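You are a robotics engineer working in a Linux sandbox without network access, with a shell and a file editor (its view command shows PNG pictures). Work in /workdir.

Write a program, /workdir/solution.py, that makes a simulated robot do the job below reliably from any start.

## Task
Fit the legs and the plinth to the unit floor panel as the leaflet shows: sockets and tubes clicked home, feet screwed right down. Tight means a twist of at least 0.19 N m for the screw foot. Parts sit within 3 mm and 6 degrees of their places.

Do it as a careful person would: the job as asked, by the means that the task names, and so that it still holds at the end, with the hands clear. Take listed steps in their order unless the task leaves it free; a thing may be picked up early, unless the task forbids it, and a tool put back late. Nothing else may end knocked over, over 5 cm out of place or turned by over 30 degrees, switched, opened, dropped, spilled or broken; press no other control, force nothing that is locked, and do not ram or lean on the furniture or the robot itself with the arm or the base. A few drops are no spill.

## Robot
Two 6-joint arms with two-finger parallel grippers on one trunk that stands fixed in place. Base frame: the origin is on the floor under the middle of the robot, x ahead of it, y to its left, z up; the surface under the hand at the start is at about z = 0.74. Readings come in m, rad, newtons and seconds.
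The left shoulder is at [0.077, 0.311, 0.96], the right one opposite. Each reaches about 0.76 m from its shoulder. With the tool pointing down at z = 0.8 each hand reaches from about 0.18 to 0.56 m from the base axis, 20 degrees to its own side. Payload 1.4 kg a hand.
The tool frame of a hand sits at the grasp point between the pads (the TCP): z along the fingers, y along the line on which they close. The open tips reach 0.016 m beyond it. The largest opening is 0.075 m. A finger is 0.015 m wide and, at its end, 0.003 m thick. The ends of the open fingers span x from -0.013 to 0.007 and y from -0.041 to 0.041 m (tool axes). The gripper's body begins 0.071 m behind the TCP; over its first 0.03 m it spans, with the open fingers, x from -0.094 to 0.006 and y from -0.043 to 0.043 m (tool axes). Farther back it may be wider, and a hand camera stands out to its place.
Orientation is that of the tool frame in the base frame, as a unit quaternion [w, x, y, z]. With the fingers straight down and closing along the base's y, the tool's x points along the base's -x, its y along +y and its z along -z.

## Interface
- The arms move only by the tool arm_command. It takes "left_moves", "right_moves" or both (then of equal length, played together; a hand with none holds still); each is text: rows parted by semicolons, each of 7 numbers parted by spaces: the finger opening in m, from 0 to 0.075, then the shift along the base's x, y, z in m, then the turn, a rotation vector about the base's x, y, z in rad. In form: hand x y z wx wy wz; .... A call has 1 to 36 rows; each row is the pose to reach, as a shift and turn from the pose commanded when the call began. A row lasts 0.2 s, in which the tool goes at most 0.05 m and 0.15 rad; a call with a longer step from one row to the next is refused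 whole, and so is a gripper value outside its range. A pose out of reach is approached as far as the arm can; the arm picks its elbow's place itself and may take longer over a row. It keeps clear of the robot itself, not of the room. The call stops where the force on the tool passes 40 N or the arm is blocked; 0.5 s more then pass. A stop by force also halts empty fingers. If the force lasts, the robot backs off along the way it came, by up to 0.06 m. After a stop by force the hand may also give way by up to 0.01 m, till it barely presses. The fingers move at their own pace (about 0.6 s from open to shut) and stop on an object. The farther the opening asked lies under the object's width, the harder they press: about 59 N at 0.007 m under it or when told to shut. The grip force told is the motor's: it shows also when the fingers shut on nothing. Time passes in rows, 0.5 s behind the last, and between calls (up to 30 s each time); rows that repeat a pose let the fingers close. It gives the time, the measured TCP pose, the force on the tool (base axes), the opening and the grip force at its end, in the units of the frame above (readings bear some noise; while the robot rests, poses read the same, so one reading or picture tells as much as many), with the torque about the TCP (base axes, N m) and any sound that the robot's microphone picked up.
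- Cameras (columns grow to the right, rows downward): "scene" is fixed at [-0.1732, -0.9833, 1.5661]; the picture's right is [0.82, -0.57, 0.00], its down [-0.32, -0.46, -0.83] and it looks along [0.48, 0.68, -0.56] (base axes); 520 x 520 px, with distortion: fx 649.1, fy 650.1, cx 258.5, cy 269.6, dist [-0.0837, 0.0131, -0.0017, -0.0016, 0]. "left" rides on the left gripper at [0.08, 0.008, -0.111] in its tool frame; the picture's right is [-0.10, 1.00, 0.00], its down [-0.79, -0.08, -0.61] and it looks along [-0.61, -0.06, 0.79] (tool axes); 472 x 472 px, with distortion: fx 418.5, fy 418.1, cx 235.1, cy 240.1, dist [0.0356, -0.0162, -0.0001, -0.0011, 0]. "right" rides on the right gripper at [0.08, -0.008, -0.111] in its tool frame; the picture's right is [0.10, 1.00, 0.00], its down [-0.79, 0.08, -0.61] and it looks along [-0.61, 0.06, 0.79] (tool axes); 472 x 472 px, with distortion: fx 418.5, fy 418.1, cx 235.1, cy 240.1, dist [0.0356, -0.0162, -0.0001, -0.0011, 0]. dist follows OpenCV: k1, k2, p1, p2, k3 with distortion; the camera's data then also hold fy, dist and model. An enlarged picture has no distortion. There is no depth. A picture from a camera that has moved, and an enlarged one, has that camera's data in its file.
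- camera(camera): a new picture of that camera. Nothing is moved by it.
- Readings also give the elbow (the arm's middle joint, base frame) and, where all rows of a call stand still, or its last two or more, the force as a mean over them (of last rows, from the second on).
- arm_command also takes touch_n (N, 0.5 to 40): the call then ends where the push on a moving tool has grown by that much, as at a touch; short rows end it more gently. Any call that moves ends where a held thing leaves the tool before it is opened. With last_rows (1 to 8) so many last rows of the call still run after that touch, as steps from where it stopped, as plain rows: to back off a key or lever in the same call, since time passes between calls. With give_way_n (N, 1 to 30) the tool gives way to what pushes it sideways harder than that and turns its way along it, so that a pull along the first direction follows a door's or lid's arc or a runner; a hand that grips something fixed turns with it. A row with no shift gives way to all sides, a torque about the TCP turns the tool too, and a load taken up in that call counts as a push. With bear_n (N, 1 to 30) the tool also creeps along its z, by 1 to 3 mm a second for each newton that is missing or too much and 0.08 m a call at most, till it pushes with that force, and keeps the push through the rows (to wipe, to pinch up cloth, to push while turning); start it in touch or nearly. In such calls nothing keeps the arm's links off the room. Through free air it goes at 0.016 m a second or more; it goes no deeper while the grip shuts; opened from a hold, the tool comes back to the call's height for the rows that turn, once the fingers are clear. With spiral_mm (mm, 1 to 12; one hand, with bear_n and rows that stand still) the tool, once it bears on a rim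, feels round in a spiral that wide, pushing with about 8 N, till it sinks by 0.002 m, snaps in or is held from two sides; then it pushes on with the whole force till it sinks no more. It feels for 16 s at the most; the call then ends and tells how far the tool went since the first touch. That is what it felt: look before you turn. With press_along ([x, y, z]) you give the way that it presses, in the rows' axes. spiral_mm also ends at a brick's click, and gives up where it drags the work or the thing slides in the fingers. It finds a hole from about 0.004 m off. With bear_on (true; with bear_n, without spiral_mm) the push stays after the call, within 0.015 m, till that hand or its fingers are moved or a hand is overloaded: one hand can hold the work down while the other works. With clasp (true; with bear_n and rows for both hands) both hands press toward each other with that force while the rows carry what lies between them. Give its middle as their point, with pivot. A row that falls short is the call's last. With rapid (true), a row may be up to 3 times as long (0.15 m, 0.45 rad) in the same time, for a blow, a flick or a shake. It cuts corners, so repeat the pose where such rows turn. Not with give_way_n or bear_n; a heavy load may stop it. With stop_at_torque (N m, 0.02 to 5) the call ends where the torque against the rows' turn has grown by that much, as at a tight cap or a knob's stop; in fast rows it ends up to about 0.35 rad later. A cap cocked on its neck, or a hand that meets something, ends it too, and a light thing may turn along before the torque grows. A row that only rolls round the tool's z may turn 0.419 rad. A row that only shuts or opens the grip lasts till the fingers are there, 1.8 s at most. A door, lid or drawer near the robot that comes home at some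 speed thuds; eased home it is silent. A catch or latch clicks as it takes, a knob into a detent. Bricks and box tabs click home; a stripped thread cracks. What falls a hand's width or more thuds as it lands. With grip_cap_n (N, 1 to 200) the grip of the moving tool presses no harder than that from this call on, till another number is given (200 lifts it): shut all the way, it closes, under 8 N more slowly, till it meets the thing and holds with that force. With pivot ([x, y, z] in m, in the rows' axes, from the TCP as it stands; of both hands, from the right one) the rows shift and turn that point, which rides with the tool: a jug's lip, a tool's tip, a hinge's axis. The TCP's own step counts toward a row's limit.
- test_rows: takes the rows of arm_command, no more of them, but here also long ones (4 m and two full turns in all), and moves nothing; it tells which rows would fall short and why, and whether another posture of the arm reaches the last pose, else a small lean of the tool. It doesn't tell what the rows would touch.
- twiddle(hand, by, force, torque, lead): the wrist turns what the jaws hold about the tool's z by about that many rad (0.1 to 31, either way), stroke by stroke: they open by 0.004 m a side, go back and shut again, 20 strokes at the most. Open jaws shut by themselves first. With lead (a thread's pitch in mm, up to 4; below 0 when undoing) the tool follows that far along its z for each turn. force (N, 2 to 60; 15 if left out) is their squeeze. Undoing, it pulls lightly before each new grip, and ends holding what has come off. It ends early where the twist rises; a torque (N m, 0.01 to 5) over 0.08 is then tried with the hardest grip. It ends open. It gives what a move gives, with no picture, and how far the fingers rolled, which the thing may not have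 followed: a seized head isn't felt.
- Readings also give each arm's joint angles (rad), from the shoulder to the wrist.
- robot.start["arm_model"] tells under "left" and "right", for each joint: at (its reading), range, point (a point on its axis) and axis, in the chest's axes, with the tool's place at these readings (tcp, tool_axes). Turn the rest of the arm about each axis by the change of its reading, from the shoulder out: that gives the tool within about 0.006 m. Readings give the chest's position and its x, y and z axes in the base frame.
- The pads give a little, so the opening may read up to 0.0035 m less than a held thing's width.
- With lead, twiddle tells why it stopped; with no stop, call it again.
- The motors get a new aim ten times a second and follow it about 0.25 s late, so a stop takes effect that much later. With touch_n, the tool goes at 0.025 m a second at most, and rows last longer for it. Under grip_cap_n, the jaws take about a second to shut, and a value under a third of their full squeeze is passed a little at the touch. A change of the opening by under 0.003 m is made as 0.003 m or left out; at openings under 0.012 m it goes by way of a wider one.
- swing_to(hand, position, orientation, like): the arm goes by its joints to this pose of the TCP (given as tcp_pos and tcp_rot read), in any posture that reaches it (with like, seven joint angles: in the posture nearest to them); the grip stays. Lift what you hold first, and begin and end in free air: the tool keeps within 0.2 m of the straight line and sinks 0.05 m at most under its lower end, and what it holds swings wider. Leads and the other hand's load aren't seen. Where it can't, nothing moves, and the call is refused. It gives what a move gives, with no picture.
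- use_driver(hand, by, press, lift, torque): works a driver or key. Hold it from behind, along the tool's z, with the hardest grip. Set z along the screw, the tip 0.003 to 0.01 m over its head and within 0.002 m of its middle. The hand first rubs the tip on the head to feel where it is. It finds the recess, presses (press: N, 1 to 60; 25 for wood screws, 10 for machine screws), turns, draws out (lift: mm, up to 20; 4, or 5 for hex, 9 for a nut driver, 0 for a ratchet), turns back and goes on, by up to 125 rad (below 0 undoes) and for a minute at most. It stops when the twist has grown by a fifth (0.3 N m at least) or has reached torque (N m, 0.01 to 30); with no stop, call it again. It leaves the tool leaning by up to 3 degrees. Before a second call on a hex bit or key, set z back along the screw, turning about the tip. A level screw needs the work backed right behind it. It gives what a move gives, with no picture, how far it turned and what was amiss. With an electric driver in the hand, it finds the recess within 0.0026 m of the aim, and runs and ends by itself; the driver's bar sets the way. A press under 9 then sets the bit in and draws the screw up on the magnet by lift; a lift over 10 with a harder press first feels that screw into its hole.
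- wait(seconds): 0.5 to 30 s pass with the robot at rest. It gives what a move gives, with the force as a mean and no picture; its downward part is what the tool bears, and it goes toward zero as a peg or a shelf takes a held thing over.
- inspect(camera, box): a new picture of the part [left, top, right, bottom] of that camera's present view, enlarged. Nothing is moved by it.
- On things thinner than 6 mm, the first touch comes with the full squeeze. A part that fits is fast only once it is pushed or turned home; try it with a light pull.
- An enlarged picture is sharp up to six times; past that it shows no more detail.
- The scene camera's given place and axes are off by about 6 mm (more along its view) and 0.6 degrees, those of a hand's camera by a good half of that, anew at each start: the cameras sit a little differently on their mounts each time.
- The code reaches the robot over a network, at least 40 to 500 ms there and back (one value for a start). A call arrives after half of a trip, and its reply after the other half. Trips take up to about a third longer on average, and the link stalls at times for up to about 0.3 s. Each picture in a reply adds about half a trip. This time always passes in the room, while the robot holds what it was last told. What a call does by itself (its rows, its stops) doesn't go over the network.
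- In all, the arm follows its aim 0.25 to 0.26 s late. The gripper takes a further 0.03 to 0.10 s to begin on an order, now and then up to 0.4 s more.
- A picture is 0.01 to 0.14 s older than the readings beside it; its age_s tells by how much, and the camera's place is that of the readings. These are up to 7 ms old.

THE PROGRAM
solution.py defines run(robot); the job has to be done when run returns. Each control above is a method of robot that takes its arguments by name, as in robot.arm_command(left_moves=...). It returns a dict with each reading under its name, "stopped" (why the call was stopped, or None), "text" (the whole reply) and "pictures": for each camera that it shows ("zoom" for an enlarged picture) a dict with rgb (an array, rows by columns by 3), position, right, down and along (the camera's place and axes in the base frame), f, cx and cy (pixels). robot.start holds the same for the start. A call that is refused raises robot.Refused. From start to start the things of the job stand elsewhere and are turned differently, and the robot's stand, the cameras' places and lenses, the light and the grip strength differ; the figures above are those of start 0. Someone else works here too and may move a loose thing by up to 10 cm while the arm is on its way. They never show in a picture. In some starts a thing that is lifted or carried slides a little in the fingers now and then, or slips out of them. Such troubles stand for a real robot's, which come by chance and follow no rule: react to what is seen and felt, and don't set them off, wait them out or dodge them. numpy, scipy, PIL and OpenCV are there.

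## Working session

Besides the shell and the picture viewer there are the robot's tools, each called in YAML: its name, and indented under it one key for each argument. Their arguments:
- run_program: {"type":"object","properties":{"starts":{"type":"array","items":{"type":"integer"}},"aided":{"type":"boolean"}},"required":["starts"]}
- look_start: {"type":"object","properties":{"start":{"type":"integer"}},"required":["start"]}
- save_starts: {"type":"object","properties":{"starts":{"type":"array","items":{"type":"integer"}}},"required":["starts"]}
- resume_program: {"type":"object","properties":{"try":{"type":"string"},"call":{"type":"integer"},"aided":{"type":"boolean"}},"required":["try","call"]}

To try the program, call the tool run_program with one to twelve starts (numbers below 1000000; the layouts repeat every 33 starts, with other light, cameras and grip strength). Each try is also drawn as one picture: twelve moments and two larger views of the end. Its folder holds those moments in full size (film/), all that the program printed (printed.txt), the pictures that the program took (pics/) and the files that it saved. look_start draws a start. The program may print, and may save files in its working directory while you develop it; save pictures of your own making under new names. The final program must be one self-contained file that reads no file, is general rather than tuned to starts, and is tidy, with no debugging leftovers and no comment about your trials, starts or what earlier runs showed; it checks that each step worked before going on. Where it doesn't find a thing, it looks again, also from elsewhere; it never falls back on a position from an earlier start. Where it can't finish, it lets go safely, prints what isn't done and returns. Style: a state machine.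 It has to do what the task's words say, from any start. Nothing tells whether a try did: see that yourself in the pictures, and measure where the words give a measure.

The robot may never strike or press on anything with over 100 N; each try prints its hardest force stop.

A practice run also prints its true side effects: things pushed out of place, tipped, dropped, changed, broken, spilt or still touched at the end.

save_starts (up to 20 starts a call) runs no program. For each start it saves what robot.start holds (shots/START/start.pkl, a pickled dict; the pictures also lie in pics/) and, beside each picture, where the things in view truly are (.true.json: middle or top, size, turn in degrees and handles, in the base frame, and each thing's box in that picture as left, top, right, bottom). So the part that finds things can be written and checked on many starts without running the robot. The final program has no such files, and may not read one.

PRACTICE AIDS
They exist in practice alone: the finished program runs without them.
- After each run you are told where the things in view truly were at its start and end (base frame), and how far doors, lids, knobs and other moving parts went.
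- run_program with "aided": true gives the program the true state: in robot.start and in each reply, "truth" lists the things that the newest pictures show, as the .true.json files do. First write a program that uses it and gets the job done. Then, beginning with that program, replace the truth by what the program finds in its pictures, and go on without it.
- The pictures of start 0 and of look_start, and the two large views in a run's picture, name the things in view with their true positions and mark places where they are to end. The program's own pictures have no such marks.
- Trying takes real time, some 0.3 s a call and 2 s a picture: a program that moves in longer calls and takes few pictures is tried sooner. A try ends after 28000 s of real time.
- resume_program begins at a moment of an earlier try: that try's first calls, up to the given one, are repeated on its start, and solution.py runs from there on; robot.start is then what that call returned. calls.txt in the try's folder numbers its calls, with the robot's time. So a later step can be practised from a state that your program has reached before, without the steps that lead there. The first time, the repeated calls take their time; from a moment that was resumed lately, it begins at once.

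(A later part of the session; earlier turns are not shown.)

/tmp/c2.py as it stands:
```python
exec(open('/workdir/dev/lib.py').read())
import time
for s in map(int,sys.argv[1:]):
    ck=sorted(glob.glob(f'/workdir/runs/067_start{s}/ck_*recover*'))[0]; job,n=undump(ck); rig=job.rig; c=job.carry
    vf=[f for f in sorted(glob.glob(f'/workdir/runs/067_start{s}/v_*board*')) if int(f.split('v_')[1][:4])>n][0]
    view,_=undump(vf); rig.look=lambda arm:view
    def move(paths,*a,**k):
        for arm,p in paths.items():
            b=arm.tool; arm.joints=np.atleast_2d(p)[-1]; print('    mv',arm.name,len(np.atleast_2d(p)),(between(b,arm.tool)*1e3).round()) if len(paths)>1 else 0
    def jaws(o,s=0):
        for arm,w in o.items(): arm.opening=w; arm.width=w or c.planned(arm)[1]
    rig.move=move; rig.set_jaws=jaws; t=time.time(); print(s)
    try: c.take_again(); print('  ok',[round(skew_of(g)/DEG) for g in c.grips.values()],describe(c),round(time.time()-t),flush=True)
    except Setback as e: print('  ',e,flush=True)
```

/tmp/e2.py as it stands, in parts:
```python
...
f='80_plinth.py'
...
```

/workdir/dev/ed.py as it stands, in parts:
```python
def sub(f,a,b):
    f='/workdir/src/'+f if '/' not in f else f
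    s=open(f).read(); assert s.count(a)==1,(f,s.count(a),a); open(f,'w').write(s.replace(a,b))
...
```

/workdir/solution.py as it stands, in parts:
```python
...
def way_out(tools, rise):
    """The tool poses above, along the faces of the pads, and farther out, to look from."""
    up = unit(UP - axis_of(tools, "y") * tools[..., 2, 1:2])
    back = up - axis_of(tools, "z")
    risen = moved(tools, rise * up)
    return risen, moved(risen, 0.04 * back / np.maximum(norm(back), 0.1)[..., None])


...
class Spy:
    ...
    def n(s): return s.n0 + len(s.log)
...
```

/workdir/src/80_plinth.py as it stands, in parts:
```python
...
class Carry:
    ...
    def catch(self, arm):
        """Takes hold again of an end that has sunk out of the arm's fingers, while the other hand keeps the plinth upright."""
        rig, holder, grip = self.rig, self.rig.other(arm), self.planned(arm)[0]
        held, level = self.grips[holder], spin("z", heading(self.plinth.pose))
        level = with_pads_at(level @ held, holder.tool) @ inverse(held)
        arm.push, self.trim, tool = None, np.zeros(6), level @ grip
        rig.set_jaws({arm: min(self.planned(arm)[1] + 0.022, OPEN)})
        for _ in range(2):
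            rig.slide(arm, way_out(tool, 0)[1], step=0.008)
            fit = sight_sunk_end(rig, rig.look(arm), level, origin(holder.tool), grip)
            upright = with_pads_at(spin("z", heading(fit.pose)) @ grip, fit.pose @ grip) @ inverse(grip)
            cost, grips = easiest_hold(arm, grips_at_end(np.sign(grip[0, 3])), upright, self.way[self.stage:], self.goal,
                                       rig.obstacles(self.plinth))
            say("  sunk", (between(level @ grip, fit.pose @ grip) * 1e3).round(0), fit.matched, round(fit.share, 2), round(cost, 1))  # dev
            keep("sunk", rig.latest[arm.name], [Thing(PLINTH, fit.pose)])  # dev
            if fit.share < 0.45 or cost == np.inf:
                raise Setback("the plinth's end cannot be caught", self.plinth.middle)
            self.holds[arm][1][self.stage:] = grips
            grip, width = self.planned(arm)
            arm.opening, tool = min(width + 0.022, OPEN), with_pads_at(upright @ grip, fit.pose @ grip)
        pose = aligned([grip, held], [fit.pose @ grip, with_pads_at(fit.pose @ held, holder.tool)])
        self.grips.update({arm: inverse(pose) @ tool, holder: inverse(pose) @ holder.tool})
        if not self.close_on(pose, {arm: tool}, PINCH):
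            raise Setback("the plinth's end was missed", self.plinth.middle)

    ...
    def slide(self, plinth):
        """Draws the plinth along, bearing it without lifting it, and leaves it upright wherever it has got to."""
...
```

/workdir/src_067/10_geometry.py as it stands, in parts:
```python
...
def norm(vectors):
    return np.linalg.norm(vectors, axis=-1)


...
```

```bash
cd /workdir && export OMP_NUM_THREADS=1; grep -n "def joints" -A4 src/20_arm.py; grep -n "def tool" -A3 src/20_arm.py; sed -i 's/^import time/import time\n_j=Arm.joints; Arm.joints=property(lambda s: s.__dict__.get("jj",_j.fget(s)), lambda s,v: s.__dict__.update(jj=v))/' /tmp/c2.py; (timeout 60 python3 /tmp/c2.py 100 101 102 103 > /tmp/o1 2>&1 & timeout 60 python3 /tmp/c2.py 106 107 109 110 > /tmp/o2 2>&1; wait); cat /tmp/o1 /tmp/o2 | cut -c1-170
```

```text
115:    def joints(self):
116-        return self.true(self.read, self.lag)
117-
118-    @property
119-    def tool(self):
119:    def tool(self):
120-        return self.forward(self.joints)
121-
122-    @property
100
  sunk [  6.  -5. -57. 188.  45.  56.] 88 0.72 2.5
  sunk [  6.  -5. -58. 188.  43.  58.] 89 0.74 2.5
  shut [(np.float64(0.026), 0.026, array([-0., -0.,  0., -0., -0.,  0.]))]
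    mv right 1 [-0.  0. -0. -0.  0. -0.]
    mv left 1 [-0.  0. -0.  0.  0.  0.]
  clasped [(np.float64(0.026), array([-0., -0., -0., -0.,  0., -0.]))]
    mv right 13 [ -4.  12.  55.   0.   0. -35.]
    mv left 13 [-3. 15. -2. 11. 26. 17.]
  ok [25, 15] right x0.14 h0.077 t64 m40>25 blind0.2 | left x-0.15 h0.069 t60 m15>15 blind0.0 cost 7.3 z0.79 final 3
101
  sunk [   8.   -5.  -48. -175.  100.  -12.] 70 0.65 2.4
  sunk [   7.   -6.  -47. -174.   98.  -12.] 68 0.65 2.3
  shut [(np.float64(0.026), 0.026, array([-0.,  0., -0., -0., -0., -0.]))]
    mv right 1 [-0.  0.  0.  0. -0.  0.]
    mv left 1 [-0. -0.  0. -0. -0. -0.]
  clasped [(np.float64(0.026), array([-0.,  0., -0., -0., -0., -0.]))]
    mv right 12 [ -8. -13.   8.   7. -27. -71.]
    mv left 12 [ -6.  -9.  54.   0.  -0. -19.]
  ok [31, 25] right x0.15 h0.079 t60 m30>30 blind0.2 | left x-0.15 h0.085 t72 m25>25 blind0.2 cost 6.7 z0.79 final 3
102
  sunk [  2.   5. -55. 184.  41.  26.] 78 0.6 1.7
  sunk [  2.   6. -55. 184.  40.  26.] 78 0.6 1.7
  shut [(np.float64(0.0217), 0.0217, array([-0.,  0., -0.,  0.,  0., -0.]))]
    mv right 1 [ 0.  0. -0.  0. -0.  0.]
    mv left 1 [ 0. -0. -0. -0. -0. -0.]
  clasped [(np.float64(0.0217), array([-0.,  0., -0.,  0.,  0.,  0.]))]
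    mv right 13 [ -3.  10.  53.   0.  -0. -15.]
    mv left 13 [-3. 15.  0.  2. 15. 16.]
  ok [15, 5] right x0.15 h0.076 t68 m25>15 blind0.0 | left x-0.15 h0.074 t44 m5>5 blind0.0 cost 3.9 z0.79 final 3
103
  sunk [  12.   -0.  -49. -153.   67.  -69.] 79 0.85 2.1
  sunk [  12.   -0.  -49. -153.   67.  -69.] 79 0.85 2.1
  shut [(np.float64(0.0238), 0.0238, array([ 0., -0., -0.,  0., -0.,  0.]))]
    mv right 1 [-0.  0. -0. -0.  0. -0.]
    mv left 1 [-0.  0.  0. -0. -0. -0.]
  clasped [(np.float64(0.0238), array([ 0.,  0., -0.,  0., -0., -0.]))]
    mv right 12 [ -6. -14.  -1.  -7.  -1. -52.]
    mv left 12 [-5. -9. 46. -0.  0. 18.]
  ok [20, 20] right x0.15 h0.077 t64 m20>20 blind0.2 | left x-0.15 h0.069 t60 m20>20 blind0.2 cost 4.0 z0.79 final 3
106
  sunk [ 52.  -3. -55. 200.  50. 172.] 124 0.73 2.1
  sunk [ 53.  -5. -55. 200.  51. 173.] 119 0.7 2.1
  shut [(np.float64(0.0238), 0.0238, array([ 0., -0., -0., -0.,  0., -0.]))]
    mv right 1 [ 0.  0. -0. -0.  0. -0.]
    mv left 1 [ 0. -0.  0. -0.  0. -0.]
  clasped [(np.float64(0.0238), array([ 0.,  0., -0., -0.,  0., -0.]))]
    mv right 13 [-5. 11. 54. -0. -0. 15.]
    mv left 13 [ -7.  16.   1.   3.   7. 205.]
  ok [20, 25] right x0.15 h0.069 t60 m10>20 blind0.2 | left x-0.15 h0.079 t60 m25>25 blind0.2 cost 3.5 z0.79 final 4
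107
  sunk [  51.   -6.  -59. -193.   39. -186.] 94 0.82 5.9
  sunk [  49.   -2.  -57. -192.   38. -182.] 91 0.8 5.7
  shut [(np.float64(0.0424), 0.0344, array([ 0.,  0., -0.,  0., -0.,  0.]))]
    mv right 1 [-0. -0. -0. -0.  0.  0.]
    mv left 1 [-0. -0.  0. -0. -0. -0.]
  clasped [(np.float64(0.0424), array([-0., -0., -0.,  0., -0.,  0.]))]
    mv right 1 [ 0.  0.  0. -0. -0. -0.]
    mv left 1 [ 0.  0.  0.  0. -0.  0.]
    mv right 13 [  -6.  -15.    1.    3.    9. -194.]
    mv left 13 [ -4. -14.  57.  -0.   0.   4.]
  ok [25, 40] right x0.15 h0.069 t60 m25>25 blind0.2 | left x-0.15 h0.077 t64 m20>25 blind0.2 cost 4.3 z0.79 final 3
109
  sunk [  12.   -4.  -44. -141.   23.  -38.] 39 0.71 1.1
  sunk [  12.   -9.  -44. -143.   20.  -39.] 39 0.7 1.1
  shut [(np.float64(0.0178), 0.0178, array([-0.,  0.,  0., -0.,  0., -0.]))]
    mv right 1 [-0.  0. -0. -0.  0. -0.]
    mv left 1 [-0. -0. -0.  0. -0.  0.]
  clasped [(np.float64(0.0178), array([-0.,  0., -0.,  0.,  0.,  0.]))]
    mv right 10 [ -2. -13.  -2.   4.  10. -44.]
    mv left 10 [-1. -9. 41. -0. -0. -5.]
  ok [5, 5] right x0.15 h0.074 t44 m5>5 blind0.0 | left x-0.14 h0.100 t72 m40>5 blind0.0 cost 7.4 z0.79 final 4
110
  sunk [  7.  -8. -43. 131.  40.  34.] 107 0.66 1.5
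  sunk [  8. -10. -43. 130.  41.  33.] 115 0.7 1.5
  shut [(np.float64(0.0197), 0.0197, array([ 0.,  0.,  0.,  0., -0.,  0.]))]
    mv right 1 [-0. -0. -0.  0.  0. -0.]
    mv left 1 [-0. -0.  0. -0. -0. -0.]
  clasped [(np.float64(0.0197), array([-0., -0., -0.,  0., -0., -0.]))]
    mv right 10 [-3. 11. 38. -0.  0. -6.]
    mv left 10 [-3. 11. -4.  8.  5. 57.]
  ok [10, 15] right x0.15 h0.067 t64 m25>10 blind0.0 | left x-0.15 h0.067 t64 m15>15 blind0.0 cost 4.0 z0.79 final 3
```

```bash
cd /workdir && python3 - <<'E'
exec(open('dev/ed.py').read())
sub('80_plinth.py','''            rig.slide(arm, way_out(tool, 0)[1], step=0.008)
            fit = sight_sunk_end''','''            rig.slide(arm, way_out(tool, rise)[1], way_out(tool, 0)[1], step=0.008)
            fit = sight_sunk_end''')
sub('80_plinth.py','''        for _ in range(2):
            rig.slide(arm, way_out(tool, rise)''','''        for rise in (0.0, 0.03):
            rig.slide(arm, way_out(tool, rise)''')
E
export OMP_NUM_THREADS=1; timeout 30 python3 /tmp/c2.py 106 | tail -1 | cut -c1-60; dev/build.sh final; python3 -m pyflakes solution.py 2>&1 | head; grep -n "say(\|keep(\|verdict\|truly\|SPY\|KEEP\|dump(\|open(\|traceback\|describe(" solution.py | head; wc solution.py; python3 - <<'E'
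import ast,re,builtins
s=open('/workdir/solution.py').read(); t=ast.parse(s)
defs=[n.name for n in ast.walk(t) if isinstance(n,(ast.FunctionDef,ast.ClassDef))]
print('unused',[d for d in set(defs) if len(re.findall(r'\b'+d+r'\b',s))<2])
stored={n.id for n in ast.walk(t) if isinstance(n,ast.Name) and isinstance(n.ctx,ast.Store)}|set(defs)|{a.arg for a in ast.walk(t) if isinstance(a,ast.arg)}|{(a.asname or a.name) for a in ast.walk(t) if isinstance(a,ast.alias)}|set(dir(builtins))|{h.name for h in ast.walk(t) if isinstance(h,ast.ExceptHandler)}
print('undefined',{n.id for n in ast.walk(t) if isinstance(n,ast.Name)}-stored)
print('once',[d for d in stored-set(dir(builtins))-{None} if len(re.findall(r'\b'+d+r'\b',s))<2])
E
grep -n "rig.loose(PLINTH)" src/80_plinth.py; cp solution.py cache/solution_068.py; cp -r src src_068
```

```text
  ok [20, 25] right x0.15 h0.069 t60 m10>20 blind0.2 | left 
python3.13: No module named pyflakes
143:    """Kinematics of one arm, and the gap between its readings, its commands and where it truly is.
  2895  18435 150156 solution.py
unused []
undefined set()
once []
90:    others = rig.fitted(TUBE) + rig.fitted(FOOT) + [Thing(BRACKETS, plinth.pose) for plinth in rig.loose(PLINTH)]
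278:        things = rig.obstacles(*rig.loose(PLINTH))
```

run_program:
  starts: [412,413,414,415,416,417,418,419,420,421,422,423]

```text
start 412: the program ran to its end; ended at 2094 s after 965 calls; force stops 0; side effects: none; picture: runs/068_start412/film.png
truly, at the start (base frame, m): unit floor panel middle [0.445, -0.05, 0.749], turned -90.0 degrees; plinth clip middle [0.611, -0.458, 0.748], turned 8.0 degrees; short navy plinth middle [0.636, -0.085, 0.805], turned -106.0 degrees; leg socket middle [0.411, 0.257, 0.768], turned -89.0 degrees; leg tube middle [0.284, 0.196, 0.756], turned 17.0 degrees; screw foot middle [0.499, 0.258, 0.766], turned -89.0 degrees; leg socket middle [0.437, -0.261, 0.768], turned -90.0 degrees; leg tube middle [0.277, -0.18, 0.756], turned 48.0 degrees; screw foot middle [0.682, -0.293, 0.76], turned -147.0 degrees; leg socket middle [0.412, 0.169, 0.768], turned -89.0 degrees; screw foot middle [0.662, 0.129, 0.76], turned -164.0 degrees; leg socket middle [0.341, -0.402, 0.758], turned 5.0 degrees; leg tube middle [0.295, -0.298, 0.79], turned -104.0 degrees; screw foot middle [0.46, -0.464, 0.76], turned 107.0 degrees; leg parts holder middle [0.455, 0.214, 0.751], turned -89.0 degrees; leg parts holder middle [0.481, -0.305, 0.751], turned -90.0 degrees
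truly, at the end (base frame, m): unit floor panel middle [0.442, -0.047, 0.749], turned -93.0 degrees; plinth clip middle [0.508, 0.054, 0.79], turned -96.0 degrees; plinth clip middle [0.497, -0.156, 0.79], turned -98.0 degrees; short navy plinth middle [0.538, -0.054, 0.818], turned -93.0 degrees; leg socket middle [0.495, 0.056, 0.764], turned -108.0 degrees; leg tube middle [0.362, -0.148, 0.813], turned 142.0 degrees; screw foot middle [0.495, 0.056, 0.867], turned -124.0 degrees; leg tube middle [0.373, 0.062, 0.813], turned -115.0 degrees; leg socket middle [0.373, 0.062, 0.764], turned -114.0 degrees; leg tube middle [0.484, -0.154, 0.813], turned 108.0 degrees; screw foot middle [0.373, 0.062, 0.867], turned -178.0 degrees; leg socket middle [0.484, -0.154, 0.764], turned 41.0 degrees; leg tube middle [0.495, 0.056, 0.813], turned 59.0 degrees; screw foot middle [0.484, -0.154, 0.867], turned 143.0 degrees; leg parts holder middle [0.481, -0.305, 0.751], turned -90.0 degrees; leg parts holder middle [0.455, 0.214, 0.751], turned -89.0 degrees
legs and plinth are fitted

start 413: the program ran to its end; ended at 2436 s after 1029 calls; force stops 0; side effects: none; picture: runs/068_start413/film.png
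truly, at the start (base frame, m): unit floor panel middle [0.454, -0.067, 0.749], turned -88.0 degrees; plinth clip middle [0.401, -0.504, 0.748], turned 57.0 degrees; short navy plinth middle [0.619, -0.135, 0.805], turned -90.0 degrees; leg socket middle [0.438, 0.371, 0.758], turned -68.0 degrees; leg tube middle [0.325, 0.161, 0.756], turned -7.0 degrees; screw foot middle [0.617, 0.145, 0.76], turned 122.0 degrees; leg socket middle [0.398, -0.296, 0.768], turned -93.0 degrees; leg tube middle [0.292, -0.154, 0.756], turned -63.0 degrees; screw foot middle [0.573, -0.371, 0.76], turned -76.0 degrees; leg socket middle [0.431, 0.171, 0.768], turned -90.0 degrees; leg tube middle [0.279, 0.23, 0.756], turned 164.0 degrees; screw foot middle [0.558, 0.382, 0.76], turned -67.0 degrees; leg socket middle [0.393, -0.383, 0.768], turned -93.0 degrees; leg tube middle [0.306, -0.326, 0.756], turned -103.0 degrees; screw foot middle [0.54, -0.492, 0.76], turned -32.0 degrees; leg parts holder middle [0.44, -0.342, 0.751], turned -93.0 degrees
truly, at the end (base frame, m): unit floor panel middle [0.456, -0.065, 0.749], turned -90.0 degrees; plinth clip middle [0.514, -0.171, 0.79], turned -92.0 degrees; short navy plinth middle [0.551, -0.067, 0.818], turned -90.0 degrees; leg tube middle [0.382, 0.04, 0.813], turned -137.0 degrees; screw foot middle [0.38, -0.17, 0.867], turned 111.0 degrees; leg socket middle [0.502, -0.17, 0.764], turned -78.0 degrees; leg tube middle [0.504, 0.04, 0.813], turned -142.0 degrees; screw foot middle [0.382, 0.04, 0.867], turned -20.0 degrees; leg socket middle [0.382, 0.04, 0.764], turned -110.0 degrees; leg tube middle [0.38, -0.17, 0.813], turned 153.0 degrees; leg tube middle [0.502, -0.17, 0.813], turned -166.0 degrees; screw foot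 middle [0.502, -0.17, 0.867], turned 4.0 degrees; leg parts holder middle [0.44, -0.342, 0.751], turned -93.0 degrees; leg parts holder middle [0.475, 0.215, 0.751], turned -90.0 degrees
take: something is in the left hand's way
legs and plinth are fitted

start 414: the program ran to its end; ended at 1900 s after 856 calls; force stops 0; side effects: none; picture: runs/068_start414/film.png
truly, at the start (base frame, m): unit floor panel middle [0.404, -0.15, 0.749], turned -90.0 degrees; plinth clip middle [0.45, 0.262, 0.748], turned -130.0 degrees; plinth clip middle [0.252, -0.572, 0.748], turned 32.0 degrees; short navy plinth middle [0.587, -0.127, 0.805], turned -81.0 degrees; leg socket middle [0.381, 0.159, 0.768], turned -90.0 degrees; leg tube middle [0.239, 0.016, 0.756], turned 121.0 degrees; screw foot middle [0.61, 0.073, 0.76], turned -163.0 degrees; leg socket middle [0.381, -0.371, 0.768], turned -90.0 degrees; leg tube middle [0.241, -0.289, 0.756], turned 76.0 degrees; screw foot middle [0.605, -0.38, 0.76], turned 100.0 degrees; leg socket middle [0.381, 0.071, 0.768], turned -90.0 degrees; leg tube middle [0.269, 0.136, 0.756], turned 63.0 degrees; screw foot middle [0.469, 0.071, 0.766], turned -90.0 degrees; leg socket middle [0.337, -0.513, 0.759], turned -21.0 degrees; leg tube middle [0.262, -0.412, 0.756], turned -44.0 degrees; screw foot middle [0.566, -0.54, 0.76], turned 58.0 degrees
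truly, at the end (base frame, m): unit floor panel middle [0.404, -0.151, 0.749], turned -91.0 degrees; plinth clip middle [0.463, -0.257, 0.79], turned -91.0 degrees; plinth clip middle [0.463, -0.047, 0.79], turned -92.0 degrees; short navy plinth middle [0.499, -0.153, 0.818], turned -90.0 degrees; leg socket middle [0.33, -0.045, 0.764], turned -123.0 degrees; leg tube middle [0.452, -0.047, 0.813], turned 119.0 degrees; screw foot middle [0.328, -0.255, 0.867], turned -115.0 degrees; leg socket middle [0.452, -0.047, 0.764], turned -37.0 degrees; leg tube middle [0.328, -0.255, 0.813], turned -135.0 degrees; screw foot middle [0.452, -0.047, 0.867], turned 143.0 degrees; leg socket middle [0.45, -0.257, 0.764], turned -137.0 degrees; leg tube middle [0.33, -0.045, 0.813], turned 125.0 degrees; screw foot middle [0.33, -0.045, 0.867], turned -107.0 degrees; leg socket middle [0.328, -0.255, 0.764], turned 78.0 degrees; leg tube middle [0.45, -0.257, 0.813], turned -82.0 degrees; screw foot middle [0.45, -0.257, 0.867], turned 91.0 degrees
legs and plinth are fitted

start 415: the program ran to its end; ended at 2321 s after 1154 calls; force stops 0; side effects: none; picture: runs/068_start415/film.png
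truly, at the start (base frame, m): unit floor panel middle [0.545, -0.05, 0.749], turned -90.0 degrees; plinth clip middle [0.558, 0.403, 0.748], turned 74.0 degrees; plinth clip middle [0.415, -0.537, 0.748], turned -121.0 degrees; short navy plinth middle [0.711, -0.035, 0.805], turned -85.0 degrees; leg socket middle [0.54, 0.312, 0.759], turned -170.0 degrees; leg tube middle [0.443, 0.139, 0.79], turned 169.0 degrees; screw foot middle [0.748, 0.226, 0.76], turned 138.0 degrees; leg socket middle [0.54, -0.254, 0.768], turned -91.0 degrees; leg tube middle [0.386, -0.212, 0.756], turned 93.0 degrees; screw foot middle [0.792, -0.301, 0.76], turned -13.0 degrees; leg socket middle [0.531, 0.171, 0.768], turned -90.0 degrees; leg tube middle [0.397, 0.243, 0.756], turned 71.0 degrees; screw foot middle [0.38, -0.034, 0.76], turned -74.0 degrees; leg socket middle [0.54, -0.504, 0.758], turned 61.0 degrees; leg tube middle [0.411, -0.371, 0.756], turned 69.0 degrees; screw foot middle [0.454, -0.255, 0.76], turned 80.0 degrees
truly, at the end (base frame, m): unit floor panel middle [0.546, -0.054, 0.749], turned -92.0 degrees; plinth clip middle [0.601, -0.162, 0.79], turned -94.0 degrees; plinth clip middle [0.609, 0.048, 0.79], turned -94.0 degrees; short navy plinth middle [0.641, -0.059, 0.818], turned -92.0 degrees; leg socket middle [0.597, 0.049, 0.764], turned 64.0 degrees; leg tube middle [0.597, 0.049, 0.813], turned 163.0 degrees; screw foot middle [0.467, -0.156, 0.867], turned 131.0 degrees; leg socket middle [0.589, -0.161, 0.764], turned -78.0 degrees; leg tube middle [0.475, 0.054, 0.813], turned -72.0 degrees; screw foot middle [0.475, 0.054, 0.867], turned 28.0 degrees; leg socket middle [0.475, 0.054, 0.764], turned -102.0 degrees; leg tube middle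 [0.589, -0.161, 0.813], turned 132.0 degrees; screw foot middle [0.597, 0.049, 0.867], turned -49.0 degrees; leg socket middle [0.467, -0.156, 0.764], turned 99.0 degrees; leg tube middle [0.467, -0.156, 0.813], turned -59.0 degrees; screw foot middle [0.589, -0.161, 0.867], turned 89.0 degrees
check_plinth: the plinth is not at its seat with its pins in the eyes
legs and plinth are fitted

start 416: the program ran to its end; ended at 1833 s after 818 calls; force stops 0; side effects: none; picture: runs/068_start416/film.png
truly, at the start (base frame, m): unit floor panel middle [0.414, 0.118, 0.749], turned -92.0 degrees; plinth clip middle [0.306, 0.54, 0.748], turned 154.0 degrees; plinth clip middle [0.336, -0.266, 0.748], turned 97.0 degrees; short navy plinth middle [0.618, 0.07, 0.805], turned -94.0 degrees; leg socket middle [0.491, 0.494, 0.758], turned -5.0 degrees; leg tube middle [0.308, 0.315, 0.756], turned -32.0 degrees; screw foot middle [0.604, 0.435, 0.76], turned -159.0 degrees; leg socket middle [0.431, -0.121, 0.768], turned -90.0 degrees; leg tube middle [0.358, -0.075, 0.756], turned 37.0 degrees; screw foot middle [0.62, -0.215, 0.76], turned 158.0 degrees; leg socket middle [0.431, 0.321, 0.768], turned -90.0 degrees; leg tube middle [0.349, 0.398, 0.79], turned -85.0 degrees; screw foot middle [0.28, 0.383, 0.76], turned -81.0 degrees; leg socket middle [0.549, -0.317, 0.758], turned 10.0 degrees; leg tube middle [0.334, -0.171, 0.756], turned -67.0 degrees; screw foot middle [0.519, -0.209, 0.766], turned -90.0 degrees
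truly, at the end (base frame, m): unit floor panel middle [0.405, 0.12, 0.749], turned -97.0 degrees; plinth clip middle [0.477, 0.218, 0.79], turned -95.0 degrees; plinth clip middle [0.451, 0.009, 0.79], turned -96.0 degrees; short navy plinth middle [0.499, 0.11, 0.818], turned -97.0 degrees; leg socket middle [0.439, 0.011, 0.764], turned -62.0 degrees; leg tube middle [0.318, 0.025, 0.813], turned -44.0 degrees; screw foot middle [0.343, 0.234, 0.867], turned 179.0 degrees; leg socket middle [0.343, 0.234, 0.764], turned -66.0 degrees; leg tube middle [0.343, 0.234, 0.813], turned 164.0 degrees; screw foot middle [0.318, 0.025, 0.867], turned -160.0 degrees; leg socket middle [0.464, 0.219, 0.764], turned -107.0 degrees; leg tube middle [0.464, 0.219, 0.813], turned -122.0 degrees; leg socket middle [0.318, 0.025, 0.764], turned 53.0 degrees; leg tube middle [0.439, 0.011, 0.813], turned -141.0 degrees; screw foot middle [0.439, 0.011, 0.867], turned -62.0 degrees; leg parts holder middle [0.475, 0.365, 0.751], turned -90.0 degrees
legs and plinth are fitted

start 417: the program ran to its end; ended at 1823 s after 855 calls; force stops 0; side effects: none; picture: runs/068_start417/film.png
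truly, at the start (base frame, m): unit floor panel middle [0.425, -0.006, 0.749], turned -87.0 degrees; plinth clip middle [0.437, 0.395, 0.748], turned 54.0 degrees; plinth clip middle [0.437, -0.423, 0.748], turned -110.0 degrees; short navy plinth middle [0.658, 0.005, 0.805], turned -78.0 degrees; leg socket middle [0.402, 0.304, 0.768], turned -90.0 degrees; leg tube middle [0.283, 0.185, 0.756], turned 154.0 degrees; screw foot middle [0.599, 0.365, 0.76], turned 136.0 degrees; leg socket middle [0.426, -0.234, 0.768], turned -92.0 degrees; leg tube middle [0.332, -0.202, 0.79], turned -90.0 degrees; screw foot middle [0.656, -0.221, 0.76], turned 56.0 degrees; leg socket middle [0.402, 0.216, 0.768], turned -90.0 degrees; leg tube middle [0.29, 0.287, 0.756], turned -27.0 degrees; screw foot middle [0.618, 0.211, 0.76], turned 11.0 degrees; leg socket middle [0.423, -0.322, 0.768], turned -92.0 degrees; leg tube middle [0.274, -0.301, 0.756], turned 69.0 degrees; screw foot middle [0.27, -0.393, 0.76], turned -83.0 degrees
truly, at the end (base frame, m): unit floor panel middle [0.426, -0.008, 0.749], turned -88.0 degrees; plinth clip middle [0.48, 0.099, 0.79], turned -89.0 degrees; plinth clip middle [0.489, -0.11, 0.79], turned -88.0 degrees; short navy plinth middle [0.52, -0.004, 0.818], turned -88.0 degrees; leg socket middle [0.468, 0.099, 0.764], turned -118.0 degrees; leg tube middle [0.355, -0.116, 0.813], turned -65.0 degrees; leg socket middle [0.355, -0.116, 0.764], turned -74.0 degrees; leg tube middle [0.468, 0.099, 0.813], turned -60.0 degrees; leg socket middle [0.346, 0.094, 0.764], turned -118.0 degrees; leg tube middle [0.346, 0.094, 0.813], turned -144.0 degrees; screw foot middle [0.346, 0.094, 0.867], turned 22.0 degrees; leg socket middle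 [0.477, -0.111, 0.764], turned -57.0 degrees; leg tube middle [0.477, -0.111, 0.813], turned -55.0 degrees; screw foot middle [0.477, -0.111, 0.867], turned -21.0 degrees; leg parts holder middle [0.469, -0.28, 0.751], turned -92.0 degrees; leg parts holder middle [0.446, 0.261, 0.751], turned -90.0 degrees
legs and plinth are fitted

start 418: the program ran to its end; ended at 2339 s after 951 calls; force stops 0; side effects: none; picture: runs/068_start418/film.png
truly, at the start (base frame, m): unit floor panel middle [0.429, -0.043, 0.749], turned -92.0 degrees; plinth clip middle [0.334, 0.369, 0.748], turned 48.0 degrees; plinth clip middle [0.41, -0.49, 0.748], turned -138.0 degrees; short navy plinth middle [0.662, -0.029, 0.805], turned -82.0 degrees; leg socket middle [0.467, 0.255, 0.768], turned -84.0 degrees; leg tube middle [0.274, 0.208, 0.756], turned 109.0 degrees; screw foot middle [0.555, 0.264, 0.766], turned -84.0 degrees; leg socket middle [0.431, -0.271, 0.768], turned -90.0 degrees; leg tube middle [0.35, -0.235, 0.756], turned -159.0 degrees; screw foot middle [0.54, -0.442, 0.76], turned 46.0 degrees; leg socket middle [0.477, 0.167, 0.768], turned -84.0 degrees; leg tube middle [0.374, 0.248, 0.756], turned 112.0 degrees; screw foot middle [0.426, 0.387, 0.76], turned -17.0 degrees; leg socket middle [0.377, -0.382, 0.759], turned 89.0 degrees; leg tube middle [0.279, -0.305, 0.756], turned -124.0 degrees; screw foot middle [0.683, -0.322, 0.76], turned 131.0 degrees
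truly, at the end (base frame, m): unit floor panel middle [0.418, -0.042, 0.749], turned -101.0 degrees; plinth clip middle [0.457, -0.157, 0.79], turned -100.0 degrees; plinth clip middle [0.496, 0.05, 0.79], turned -99.0 degrees; short navy plinth middle [0.511, -0.06, 0.818], turned -101.0 degrees; leg socket middle [0.485, 0.052, 0.764], turned -124.0 degrees; leg tube middle [0.485, 0.052, 0.813], turned 143.0 degrees; screw foot middle [0.365, 0.076, 0.867], turned -174.0 degrees; leg socket middle [0.444, -0.154, 0.764], turned -81.0 degrees; leg tube middle [0.324, -0.13, 0.813], turned 121.0 degrees; leg socket middle [0.365, 0.076, 0.764], turned -110.0 degrees; leg tube middle [0.365, 0.076, 0.813], turned 70.0 degrees; screw foot middle [0.485, 0.052, 0.867], turned -63.0 degrees; leg socket middle [0.324, -0.13, 0.764], turned 109.0 degrees; leg tube middle [0.444, -0.154, 0.813], turned -172.0 degrees; leg parts holder middle [0.475, -0.315, 0.751], turned -90.0 degrees; leg parts holder middle [0.516, 0.216, 0.751], turned -84.0 degrees
take: the tube is not where it was
take: a part slipped out of the right hand
legs and plinth are fitted

start 419: the program ran to its end; ended at 2324 s after 947 calls; force stops 0; side effects: none; picture: runs/068_start419/film.png
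truly, at the start (base frame, m): unit floor panel middle [0.468, -0.149, 0.749], turned -87.0 degrees; plinth clip middle [0.458, 0.324, 0.748], turned -90.0 degrees; plinth clip middle [0.444, -0.638, 0.748], turned -34.0 degrees; short navy plinth middle [0.65, -0.144, 0.805], turned -88.0 degrees; leg socket middle [0.495, 0.181, 0.768], turned -87.0 degrees; leg tube middle [0.369, 0.049, 0.756], turned -4.0 degrees; screw foot middle [0.702, 0.076, 0.76], turned -90.0 degrees; leg socket middle [0.481, -0.371, 0.768], turned -90.0 degrees; leg tube middle [0.324, -0.377, 0.756], turned -128.0 degrees; screw foot middle [0.632, -0.369, 0.76], turned -84.0 degrees; leg socket middle [0.499, 0.093, 0.768], turned -87.0 degrees; leg tube middle [0.389, 0.155, 0.756], turned -152.0 degrees; screw foot middle [0.56, 0.319, 0.76], turned 144.0 degrees; leg socket middle [0.547, -0.562, 0.758], turned 49.0 degrees; leg tube middle [0.387, -0.452, 0.756], turned -88.0 degrees; screw foot middle [0.731, -0.305, 0.76], turned 79.0 degrees
truly, at the end (base frame, m): unit floor panel middle [0.469, -0.15, 0.749], turned -88.0 degrees; plinth clip middle [0.534, -0.253, 0.79], turned -88.0 degrees; short navy plinth middle [0.564, -0.147, 0.818], turned -87.0 degrees; leg socket middle [0.39, -0.049, 0.764], turned -115.0 degrees; leg tube middle [0.399, -0.258, 0.813], turned -173.0 degrees; screw foot middle [0.39, -0.049, 0.867], turned -84.0 degrees; leg socket middle [0.399, -0.258, 0.764], turned -119.0 degrees; leg tube middle [0.521, -0.253, 0.813], turned 124.0 degrees; screw foot middle [0.521, -0.253, 0.867], turned 108.0 degrees; leg socket middle [0.521, -0.253, 0.764], turned 85.0 degrees; leg tube middle [0.39, -0.049, 0.813], turned -141.0 degrees; screw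 foot middle [0.399, -0.258, 0.867], turned 99.0 degrees; leg parts holder middle [0.525, -0.415, 0.751], turned -90.0 degrees
choose: no foot is in sight
choose: no foot is in sight
legs and plinth are fitted

start 420: the program ran to its end; ended at 2463 s after 1003 calls; force stops 0; side effects: none; picture: runs/068_start420/film.png
truly, at the start (base frame, m): unit floor panel middle [0.395, 0.05, 0.749], turned -90.0 degrees; plinth clip middle [0.304, 0.537, 0.748], turned 99.0 degrees; plinth clip middle [0.332, -0.356, 0.748], turned 90.0 degrees; short navy plinth middle [0.652, 0.123, 0.8], turned -90.0 degrees; leg socket middle [0.373, 0.413, 0.759], turned 25.0 degrees; leg tube middle [0.22, 0.173, 0.756], turned 143.0 degrees; screw foot middle [0.53, 0.432, 0.76], turned 144.0 degrees; leg socket middle [0.381, -0.171, 0.768], turned -90.0 degrees; leg tube middle [0.252, -0.112, 0.756], turned -75.0 degrees; screw foot middle [0.503, -0.354, 0.76], turned -94.0 degrees; leg socket middle [0.381, 0.271, 0.768], turned -90.0 degrees; leg tube middle [0.275, 0.294, 0.756], turned 150.0 degrees; screw foot middle [0.591, 0.2, 0.76], turned 93.0 degrees; leg socket middle [0.381, -0.259, 0.768], turned -90.0 degrees; leg tube middle [0.252, -0.242, 0.756], turned 152.0 degrees; screw foot middle [0.604, -0.072, 0.76], turned -94.0 degrees
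truly, at the end (base frame, m): unit floor panel middle [0.387, 0.052, 0.749], turned -94.0 degrees; plinth clip middle [0.439, -0.057, 0.79], turned -95.0 degrees; short navy plinth middle [0.482, 0.045, 0.818], turned -95.0 degrees; leg socket middle [0.32, 0.162, 0.764], turned -81.0 degrees; leg tube middle [0.427, -0.056, 0.813], turned -31.0 degrees; leg socket middle [0.305, -0.047, 0.764], turned -70.0 degrees; leg tube middle [0.32, 0.162, 0.813], turned 46.0 degrees; screw foot middle [0.427, -0.056, 0.867], turned -53.0 degrees; leg socket middle [0.442, 0.153, 0.764], turned -104.0 degrees; leg tube middle [0.442, 0.153, 0.813], turned 175.0 degrees; screw foot middle [0.32, 0.162, 0.867], turned -157.0 degrees; leg socket middle [0.427, -0.056, 0.764], turned -70.0 degrees; leg tube middle [0.305, -0.047, 0.813], turned 128.0 degrees; screw foot middle [0.305, -0.047, 0.867], turned -75.0 degrees; leg parts holder middle [0.425, 0.315, 0.751], turned -90.0 degrees; leg parts holder middle [0.425, -0.215, 0.751], turned -90.0 degrees
take: the tube is not where it was
take: the tube is not where it was
legs and plinth are fitted

start 421: the program ran to its end; ended at 2369 s after 1131 calls; force stops 0; side effects: none; picture: runs/068_start421/film.png
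truly, at the start (base frame, m): unit floor panel middle [0.445, -0.1, 0.749], turned -90.0 degrees; plinth clip middle [0.326, 0.371, 0.748], turned -165.0 degrees; plinth clip middle [0.423, -0.518, 0.748], turned 79.0 degrees; short navy plinth middle [0.634, -0.15, 0.805], turned -73.0 degrees; leg tube middle [0.271, 0.138, 0.756], turned -164.0 degrees; screw foot middle [0.586, 0.259, 0.76], turned -73.0 degrees; leg socket middle [0.431, -0.321, 0.768], turned -90.0 degrees; leg tube middle [0.28, -0.28, 0.756], turned 28.0 degrees; screw foot middle [0.356, -0.297, 0.76], turned 86.0 degrees; leg socket middle [0.352, 0.105, 0.758], turned -41.0 degrees; leg tube middle [0.299, 0.218, 0.756], turned -128.0 degrees; screw foot middle [0.659, 0.116, 0.76], turned -142.0 degrees; leg socket middle [0.431, -0.409, 0.768], turned -90.0 degrees; leg tube middle [0.335, -0.391, 0.756], turned -54.0 degrees; screw foot middle [0.679, -0.454, 0.76], turned -116.0 degrees; leg parts holder middle [0.475, 0.165, 0.751], turned -90.0 degrees
truly, at the end (base frame, m): unit floor panel middle [0.442, -0.098, 0.749], turned -90.0 degrees; plinth clip middle [0.501, 0.007, 0.79], turned -90.0 degrees; plinth clip middle [0.503, -0.203, 0.79], turned -90.0 degrees; short navy plinth middle [0.537, -0.097, 0.818], turned -89.0 degrees; leg socket middle [0.368, -0.203, 0.764], turned 54.0 degrees; leg tube middle [0.368, -0.203, 0.813], turned -133.0 degrees; screw foot middle [0.49, -0.203, 0.867], turned -113.0 degrees; leg socket middle [0.489, 0.007, 0.764], turned -50.0 degrees; leg tube middle [0.367, 0.007, 0.813], turned 174.0 degrees; screw foot middle [0.489, 0.007, 0.867], turned 126.0 degrees; leg socket middle [0.367, 0.007, 0.764], turned -52.0 degrees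; leg tube middle [0.489, 0.007, 0.813], turned 141.0 degrees; screw foot middle [0.367, 0.007, 0.867], turned -147.0 degrees; leg socket middle [0.49, -0.203, 0.764], turned -62.0 degrees; leg tube middle [0.49, -0.203, 0.813], turned -90.0 degrees; screw foot middle [0.368, -0.203, 0.867], turned -68.0 degrees
choose: no tube is in sight
set_down: a part slipped out of the left hand
legs and plinth are fitted

start 422: the program ran to its end; ended at 1968 s after 880 calls; force stops 0; side effects: none; picture: runs/068_start422/film.png
truly, at the start (base frame, m): unit floor panel middle [0.434, 0.057, 0.749], turned -90.0 degrees; plinth clip middle [0.324, -0.435, 0.748], turned -43.0 degrees; short navy plinth middle [0.63, 0.159, 0.805], turned -107.0 degrees; leg socket middle [0.392, 0.357, 0.768], turned -89.0 degrees; leg tube middle [0.277, 0.25, 0.756], turned 175.0 degrees; screw foot middle [0.565, 0.37, 0.76], turned 95.0 degrees; leg socket middle [0.367, -0.204, 0.759], turned 168.0 degrees; leg tube middle [0.302, -0.149, 0.756], turned 50.0 degrees; screw foot middle [0.635, -0.26, 0.76], turned 151.0 degrees; leg socket middle [0.393, 0.269, 0.768], turned -89.0 degrees; leg tube middle [0.311, 0.327, 0.756], turned 74.0 degrees; screw foot middle [0.507, 0.5, 0.76], turned 160.0 degrees; leg socket middle [0.454, -0.4, 0.758], turned 58.0 degrees; leg tube middle [0.319, -0.287, 0.756], turned 175.0 degrees; screw foot middle [0.622, -0.136, 0.76], turned 66.0 degrees; leg parts holder middle [0.436, 0.313, 0.751], turned -89.0 degrees
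truly, at the end (base frame, m): unit floor panel middle [0.442, 0.051, 0.749], turned -95.0 degrees; plinth clip middle [0.511, 0.151, 0.79], turned -94.0 degrees; plinth clip middle [0.492, -0.059, 0.791], turned -93.0 degrees; short navy plinth middle [0.537, 0.043, 0.818], turned -96.0 degrees; leg socket middle [0.376, 0.162, 0.764], turned -131.0 degrees; leg tube middle [0.376, 0.162, 0.813], turned 150.0 degrees; screw foot middle [0.376, 0.162, 0.867], turned 59.0 degrees; leg socket middle [0.358, -0.048, 0.764], turned -152.0 degrees; leg tube middle [0.358, -0.048, 0.813], turned -66.0 degrees; screw foot middle [0.48, -0.058, 0.867], turned -178.0 degrees; leg socket middle [0.498, 0.151, 0.764], turned -100.0 degrees; leg tube middle [0.48, -0.058, 0.813], turned -61.0 degrees; screw foot middle [0.498, 0.151, 0.867], turned 120.0 degrees; leg socket middle [0.48, -0.058, 0.764], turned 102.0 degrees; leg tube middle [0.498, 0.151, 0.813], turned -126.0 degrees; screw foot middle [0.358, -0.048, 0.867], turned 80.0 degrees
legs and plinth are fitted

start 423: the program ran to its end; ended at 2087 s after 1004 calls; force stops 0; side effects: none; picture: runs/068_start423/film.png
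truly, at the start (base frame, m): unit floor panel middle [0.455, 0.058, 0.749], turned -2.0 degrees; plinth clip middle [0.37, 0.442, 0.748], turned -126.0 degrees; plinth clip middle [0.376, -0.392, 0.748], turned -59.0 degrees; short navy plinth middle [0.66, 0.064, 0.805], turned -90.0 degrees; leg socket middle [0.483, 0.447, 0.758], turned 95.0 degrees; screw foot middle [0.726, 0.294, 0.76], turned 51.0 degrees; leg socket middle [0.51, -0.147, 0.768], turned -99.0 degrees; leg tube middle [0.354, -0.161, 0.756], turned 79.0 degrees; screw foot middle [0.609, -0.356, 0.76], turned 89.0 degrees; leg tube middle [0.377, 0.346, 0.79], turned -57.0 degrees; screw foot middle [0.696, 0.431, 0.76], turned -175.0 degrees; leg socket middle [0.496, -0.234, 0.768], turned -99.0 degrees; leg tube middle [0.402, -0.245, 0.756], turned 98.0 degrees; screw foot middle [0.516, -0.384, 0.76], turned -178.0 degrees; leg parts holder middle [0.547, -0.197, 0.751], turned -99.0 degrees; leg parts holder middle [0.514, 0.291, 0.751], turned -85.0 degrees
truly, at the end (base frame, m): unit floor panel middle [0.454, 0.052, 0.749], turned -6.0 degrees; plinth clip middle [0.355, 0.122, 0.79], turned -2.0 degrees; plinth clip middle [0.564, 0.1, 0.79], turned -2.0 degrees; short navy plinth middle [0.463, 0.146, 0.818], turned -6.0 degrees; leg socket middle [0.563, 0.088, 0.764], turned 48.0 degrees; leg tube middle [0.55, -0.034, 0.813], turned 144.0 degrees; screw foot middle [0.55, -0.034, 0.867], turned 21.0 degrees; leg socket middle [0.55, -0.034, 0.764], turned -93.0 degrees; leg tube middle [0.341, -0.012, 0.813], turned 129.0 degrees; screw foot middle [0.563, 0.088, 0.867], turned 122.0 degrees; leg socket middle [0.354, 0.11, 0.764], turned -109.0 degrees; leg tube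 middle [0.354, 0.11, 0.813], turned -102.0 degrees; screw foot middle [0.341, -0.012, 0.867], turned 131.0 degrees; leg socket middle [0.341, -0.012, 0.764], turned -69.0 degrees; leg tube middle [0.563, 0.088, 0.813], turned -136.0 degrees; screw foot middle [0.354, 0.11, 0.867], turned -118.0 degrees
legs and plinth are fitted
```

```bash
cd /workdir; ls runs/068_start419 runs/068_start419/film; python3 - <<'E'
import numpy as np
D={412:((.442,-.047,-93),(.538,-.054,-93),[(.508,.054,-96),(.497,-.156,-98)],[(.495,.056),(.362,-.148),(.373,.062),(.484,-.154)]),
413:((.456,-.065,-90),(.551,-.067,-90),[(.514,-.171,-92)],[(.382,.04),(.38,-.17),(.502,-.17),(.504,.04)]),
414:((.404,-.151,-91),(.499,-.153,-90),[(.463,-.257,-91),(.463,-.047,-92)],[(.33,-.045),(.452,-.047),(.328,-.255),(.45,-.257)]),
415:((.546,-.054,-92),(.641,-.059,-92),[(.601,-.162,-94),(.609,.048,-94)],[(.597,.049),(.467,-.156),(.589,-.161),(.475,.054)]),
416:((.405,.12,-97),(.499,.11,-97),[(.477,.218,-95),(.451,.009,-96)],[(.439,.011),(.318,.025),(.343,.234),(.464,.219)]),
417:((.426,-.008,-88),(.52,-.004,-88),[(.48,.099,-89),(.489,-.11,-88)],[(.468,.099),(.355,-.116),(.346,.094),(.477,-.111)]),
418:((.418,-.042,-101),(.511,-.06,-101),[(.457,-.157,-100),(.496,.05,-99)],[(.485,.052),(.365,.076),(.444,-.154),(.324,-.13)]),
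419:((.469,-.15,-88),(.564,-.147,-87),[(.534,-.253,-88)],[(.39,-.049),(.399,-.258),(.521,-.253)]),
420:((.387,.052,-94),(.482,.045,-95),[(.439,-.057,-95)],[(.32,.162),(.427,-.056),(.305,-.047),(.442,.153)]),
421:((.442,-.098,-90),(.537,-.097,-89),[(.501,.007,-90),(.503,-.203,-90)],[(.368,-.203),(.49,-.203),(.489,.007),(.367,.007)]),
422:((.442,.051,-95),(.537,.043,-96),[(.511,.151,-94),(.492,-.059,-93)],[(.376,.162),(.358,-.048),(.48,-.058),(.498,.151)]),
423:((.454,.052,-6),(.463,.146,-6),[(.355,.122,-2),(.564,.1,-2)],[(.563,.088),(.55,-.034),(.341,-.012),(.354,.11)])}
H=np.array([(x,y) for x in(-.105,.105) for y in(.0473,-.0747)])
R=lambda a:np.array([[np.cos(a),-np.sin(a)],[np.sin(a),np.cos(a)]])
for s,(p,b,cl,legs) in D.items():
    L=np.array(legs); h=H[[np.argmin(np.linalg.norm(H-q,axis=1)) for q in (L-p[:2])@R(np.radians(p[2]))]]
    a=np.angle(np.sum(((L-L.mean(0))@[1,1j])*np.conj((h-h.mean(0))@[1,1j]))); o=L.mean(0)-R(a)@h.mean(0)
    print(s,'plinth off',(((np.array(b[:2])-o)@R(a)-(0,.0953))*1e3).round(1),round(b[2]-np.degrees(a),1),'clips',[round(c[2]-np.degrees(a),1).item() for c in cl])
E
python3 - <<'E'
import cv2,glob,numpy as np
ims=[]
for s in range(412,424):
    fs=sorted(glob.glob(f'/workdir/runs/068_start{s}/film/*')); im=cv2.imread(f'/workdir/runs/068_start{s}/film.png')
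    if s==412: print(im.shape,[ (f.split('/')[-1],cv2.imread(f).shape) for f in fs if f.endswith('png')][-3:])
E
```

```text
runs/068_start419:
calls.txt
film
film.png
pics
printed.txt
solution.py

runs/068_start419/film:
00_0s.png
01_58s.png
02_124s.png
03_198s.png
04_332s.png
05_528s.png
06_823s.png
07_1071s.png
08_1318s.png
09_1542s.png
10_1903s.png
11_2324s.png
412 plinth off [2.3 0.8] -0.0 clips [-3.0, -5.0]
413 plinth off [1.2 0. ] 0.4 clips [-1.6]
414 plinth off [0.8 0. ] 0.6 clips [-0.4, -1.4]
415 plinth off [1.3 0.1] 0.2 clips [-1.8, -1.8]
416 plinth off [-0.7 -0.3] -0.2 clips [1.8, 0.8]
417 plinth off [ 0.1 -0.4] -0.4 clips [-1.4, -0.4]
418 plinth off [-0.2 -0.4] 0.3 clips [1.3, 2.3]
419 plinth off [ 0.9 -0.4] 0.5 clips [-0.5]
420 plinth off [ 0.2 -0.2] -0.9 clips [-0.9]
421 plinth off [-0.6 -0.5] 0.8 clips [-0.2, -0.2]
422 plinth off [-0.6  0.3] -1.1 clips [0.9, 1.9]
423 plinth off [-0.4 -0.4] 0.0 clips [4.0, 4.0]
(1000, 1280, 3) [('09_1384s.png', (400, 640, 3)), ('10_1701s.png', (400, 640, 3)), ('11_2094s.png', (400, 640, 3))]
```

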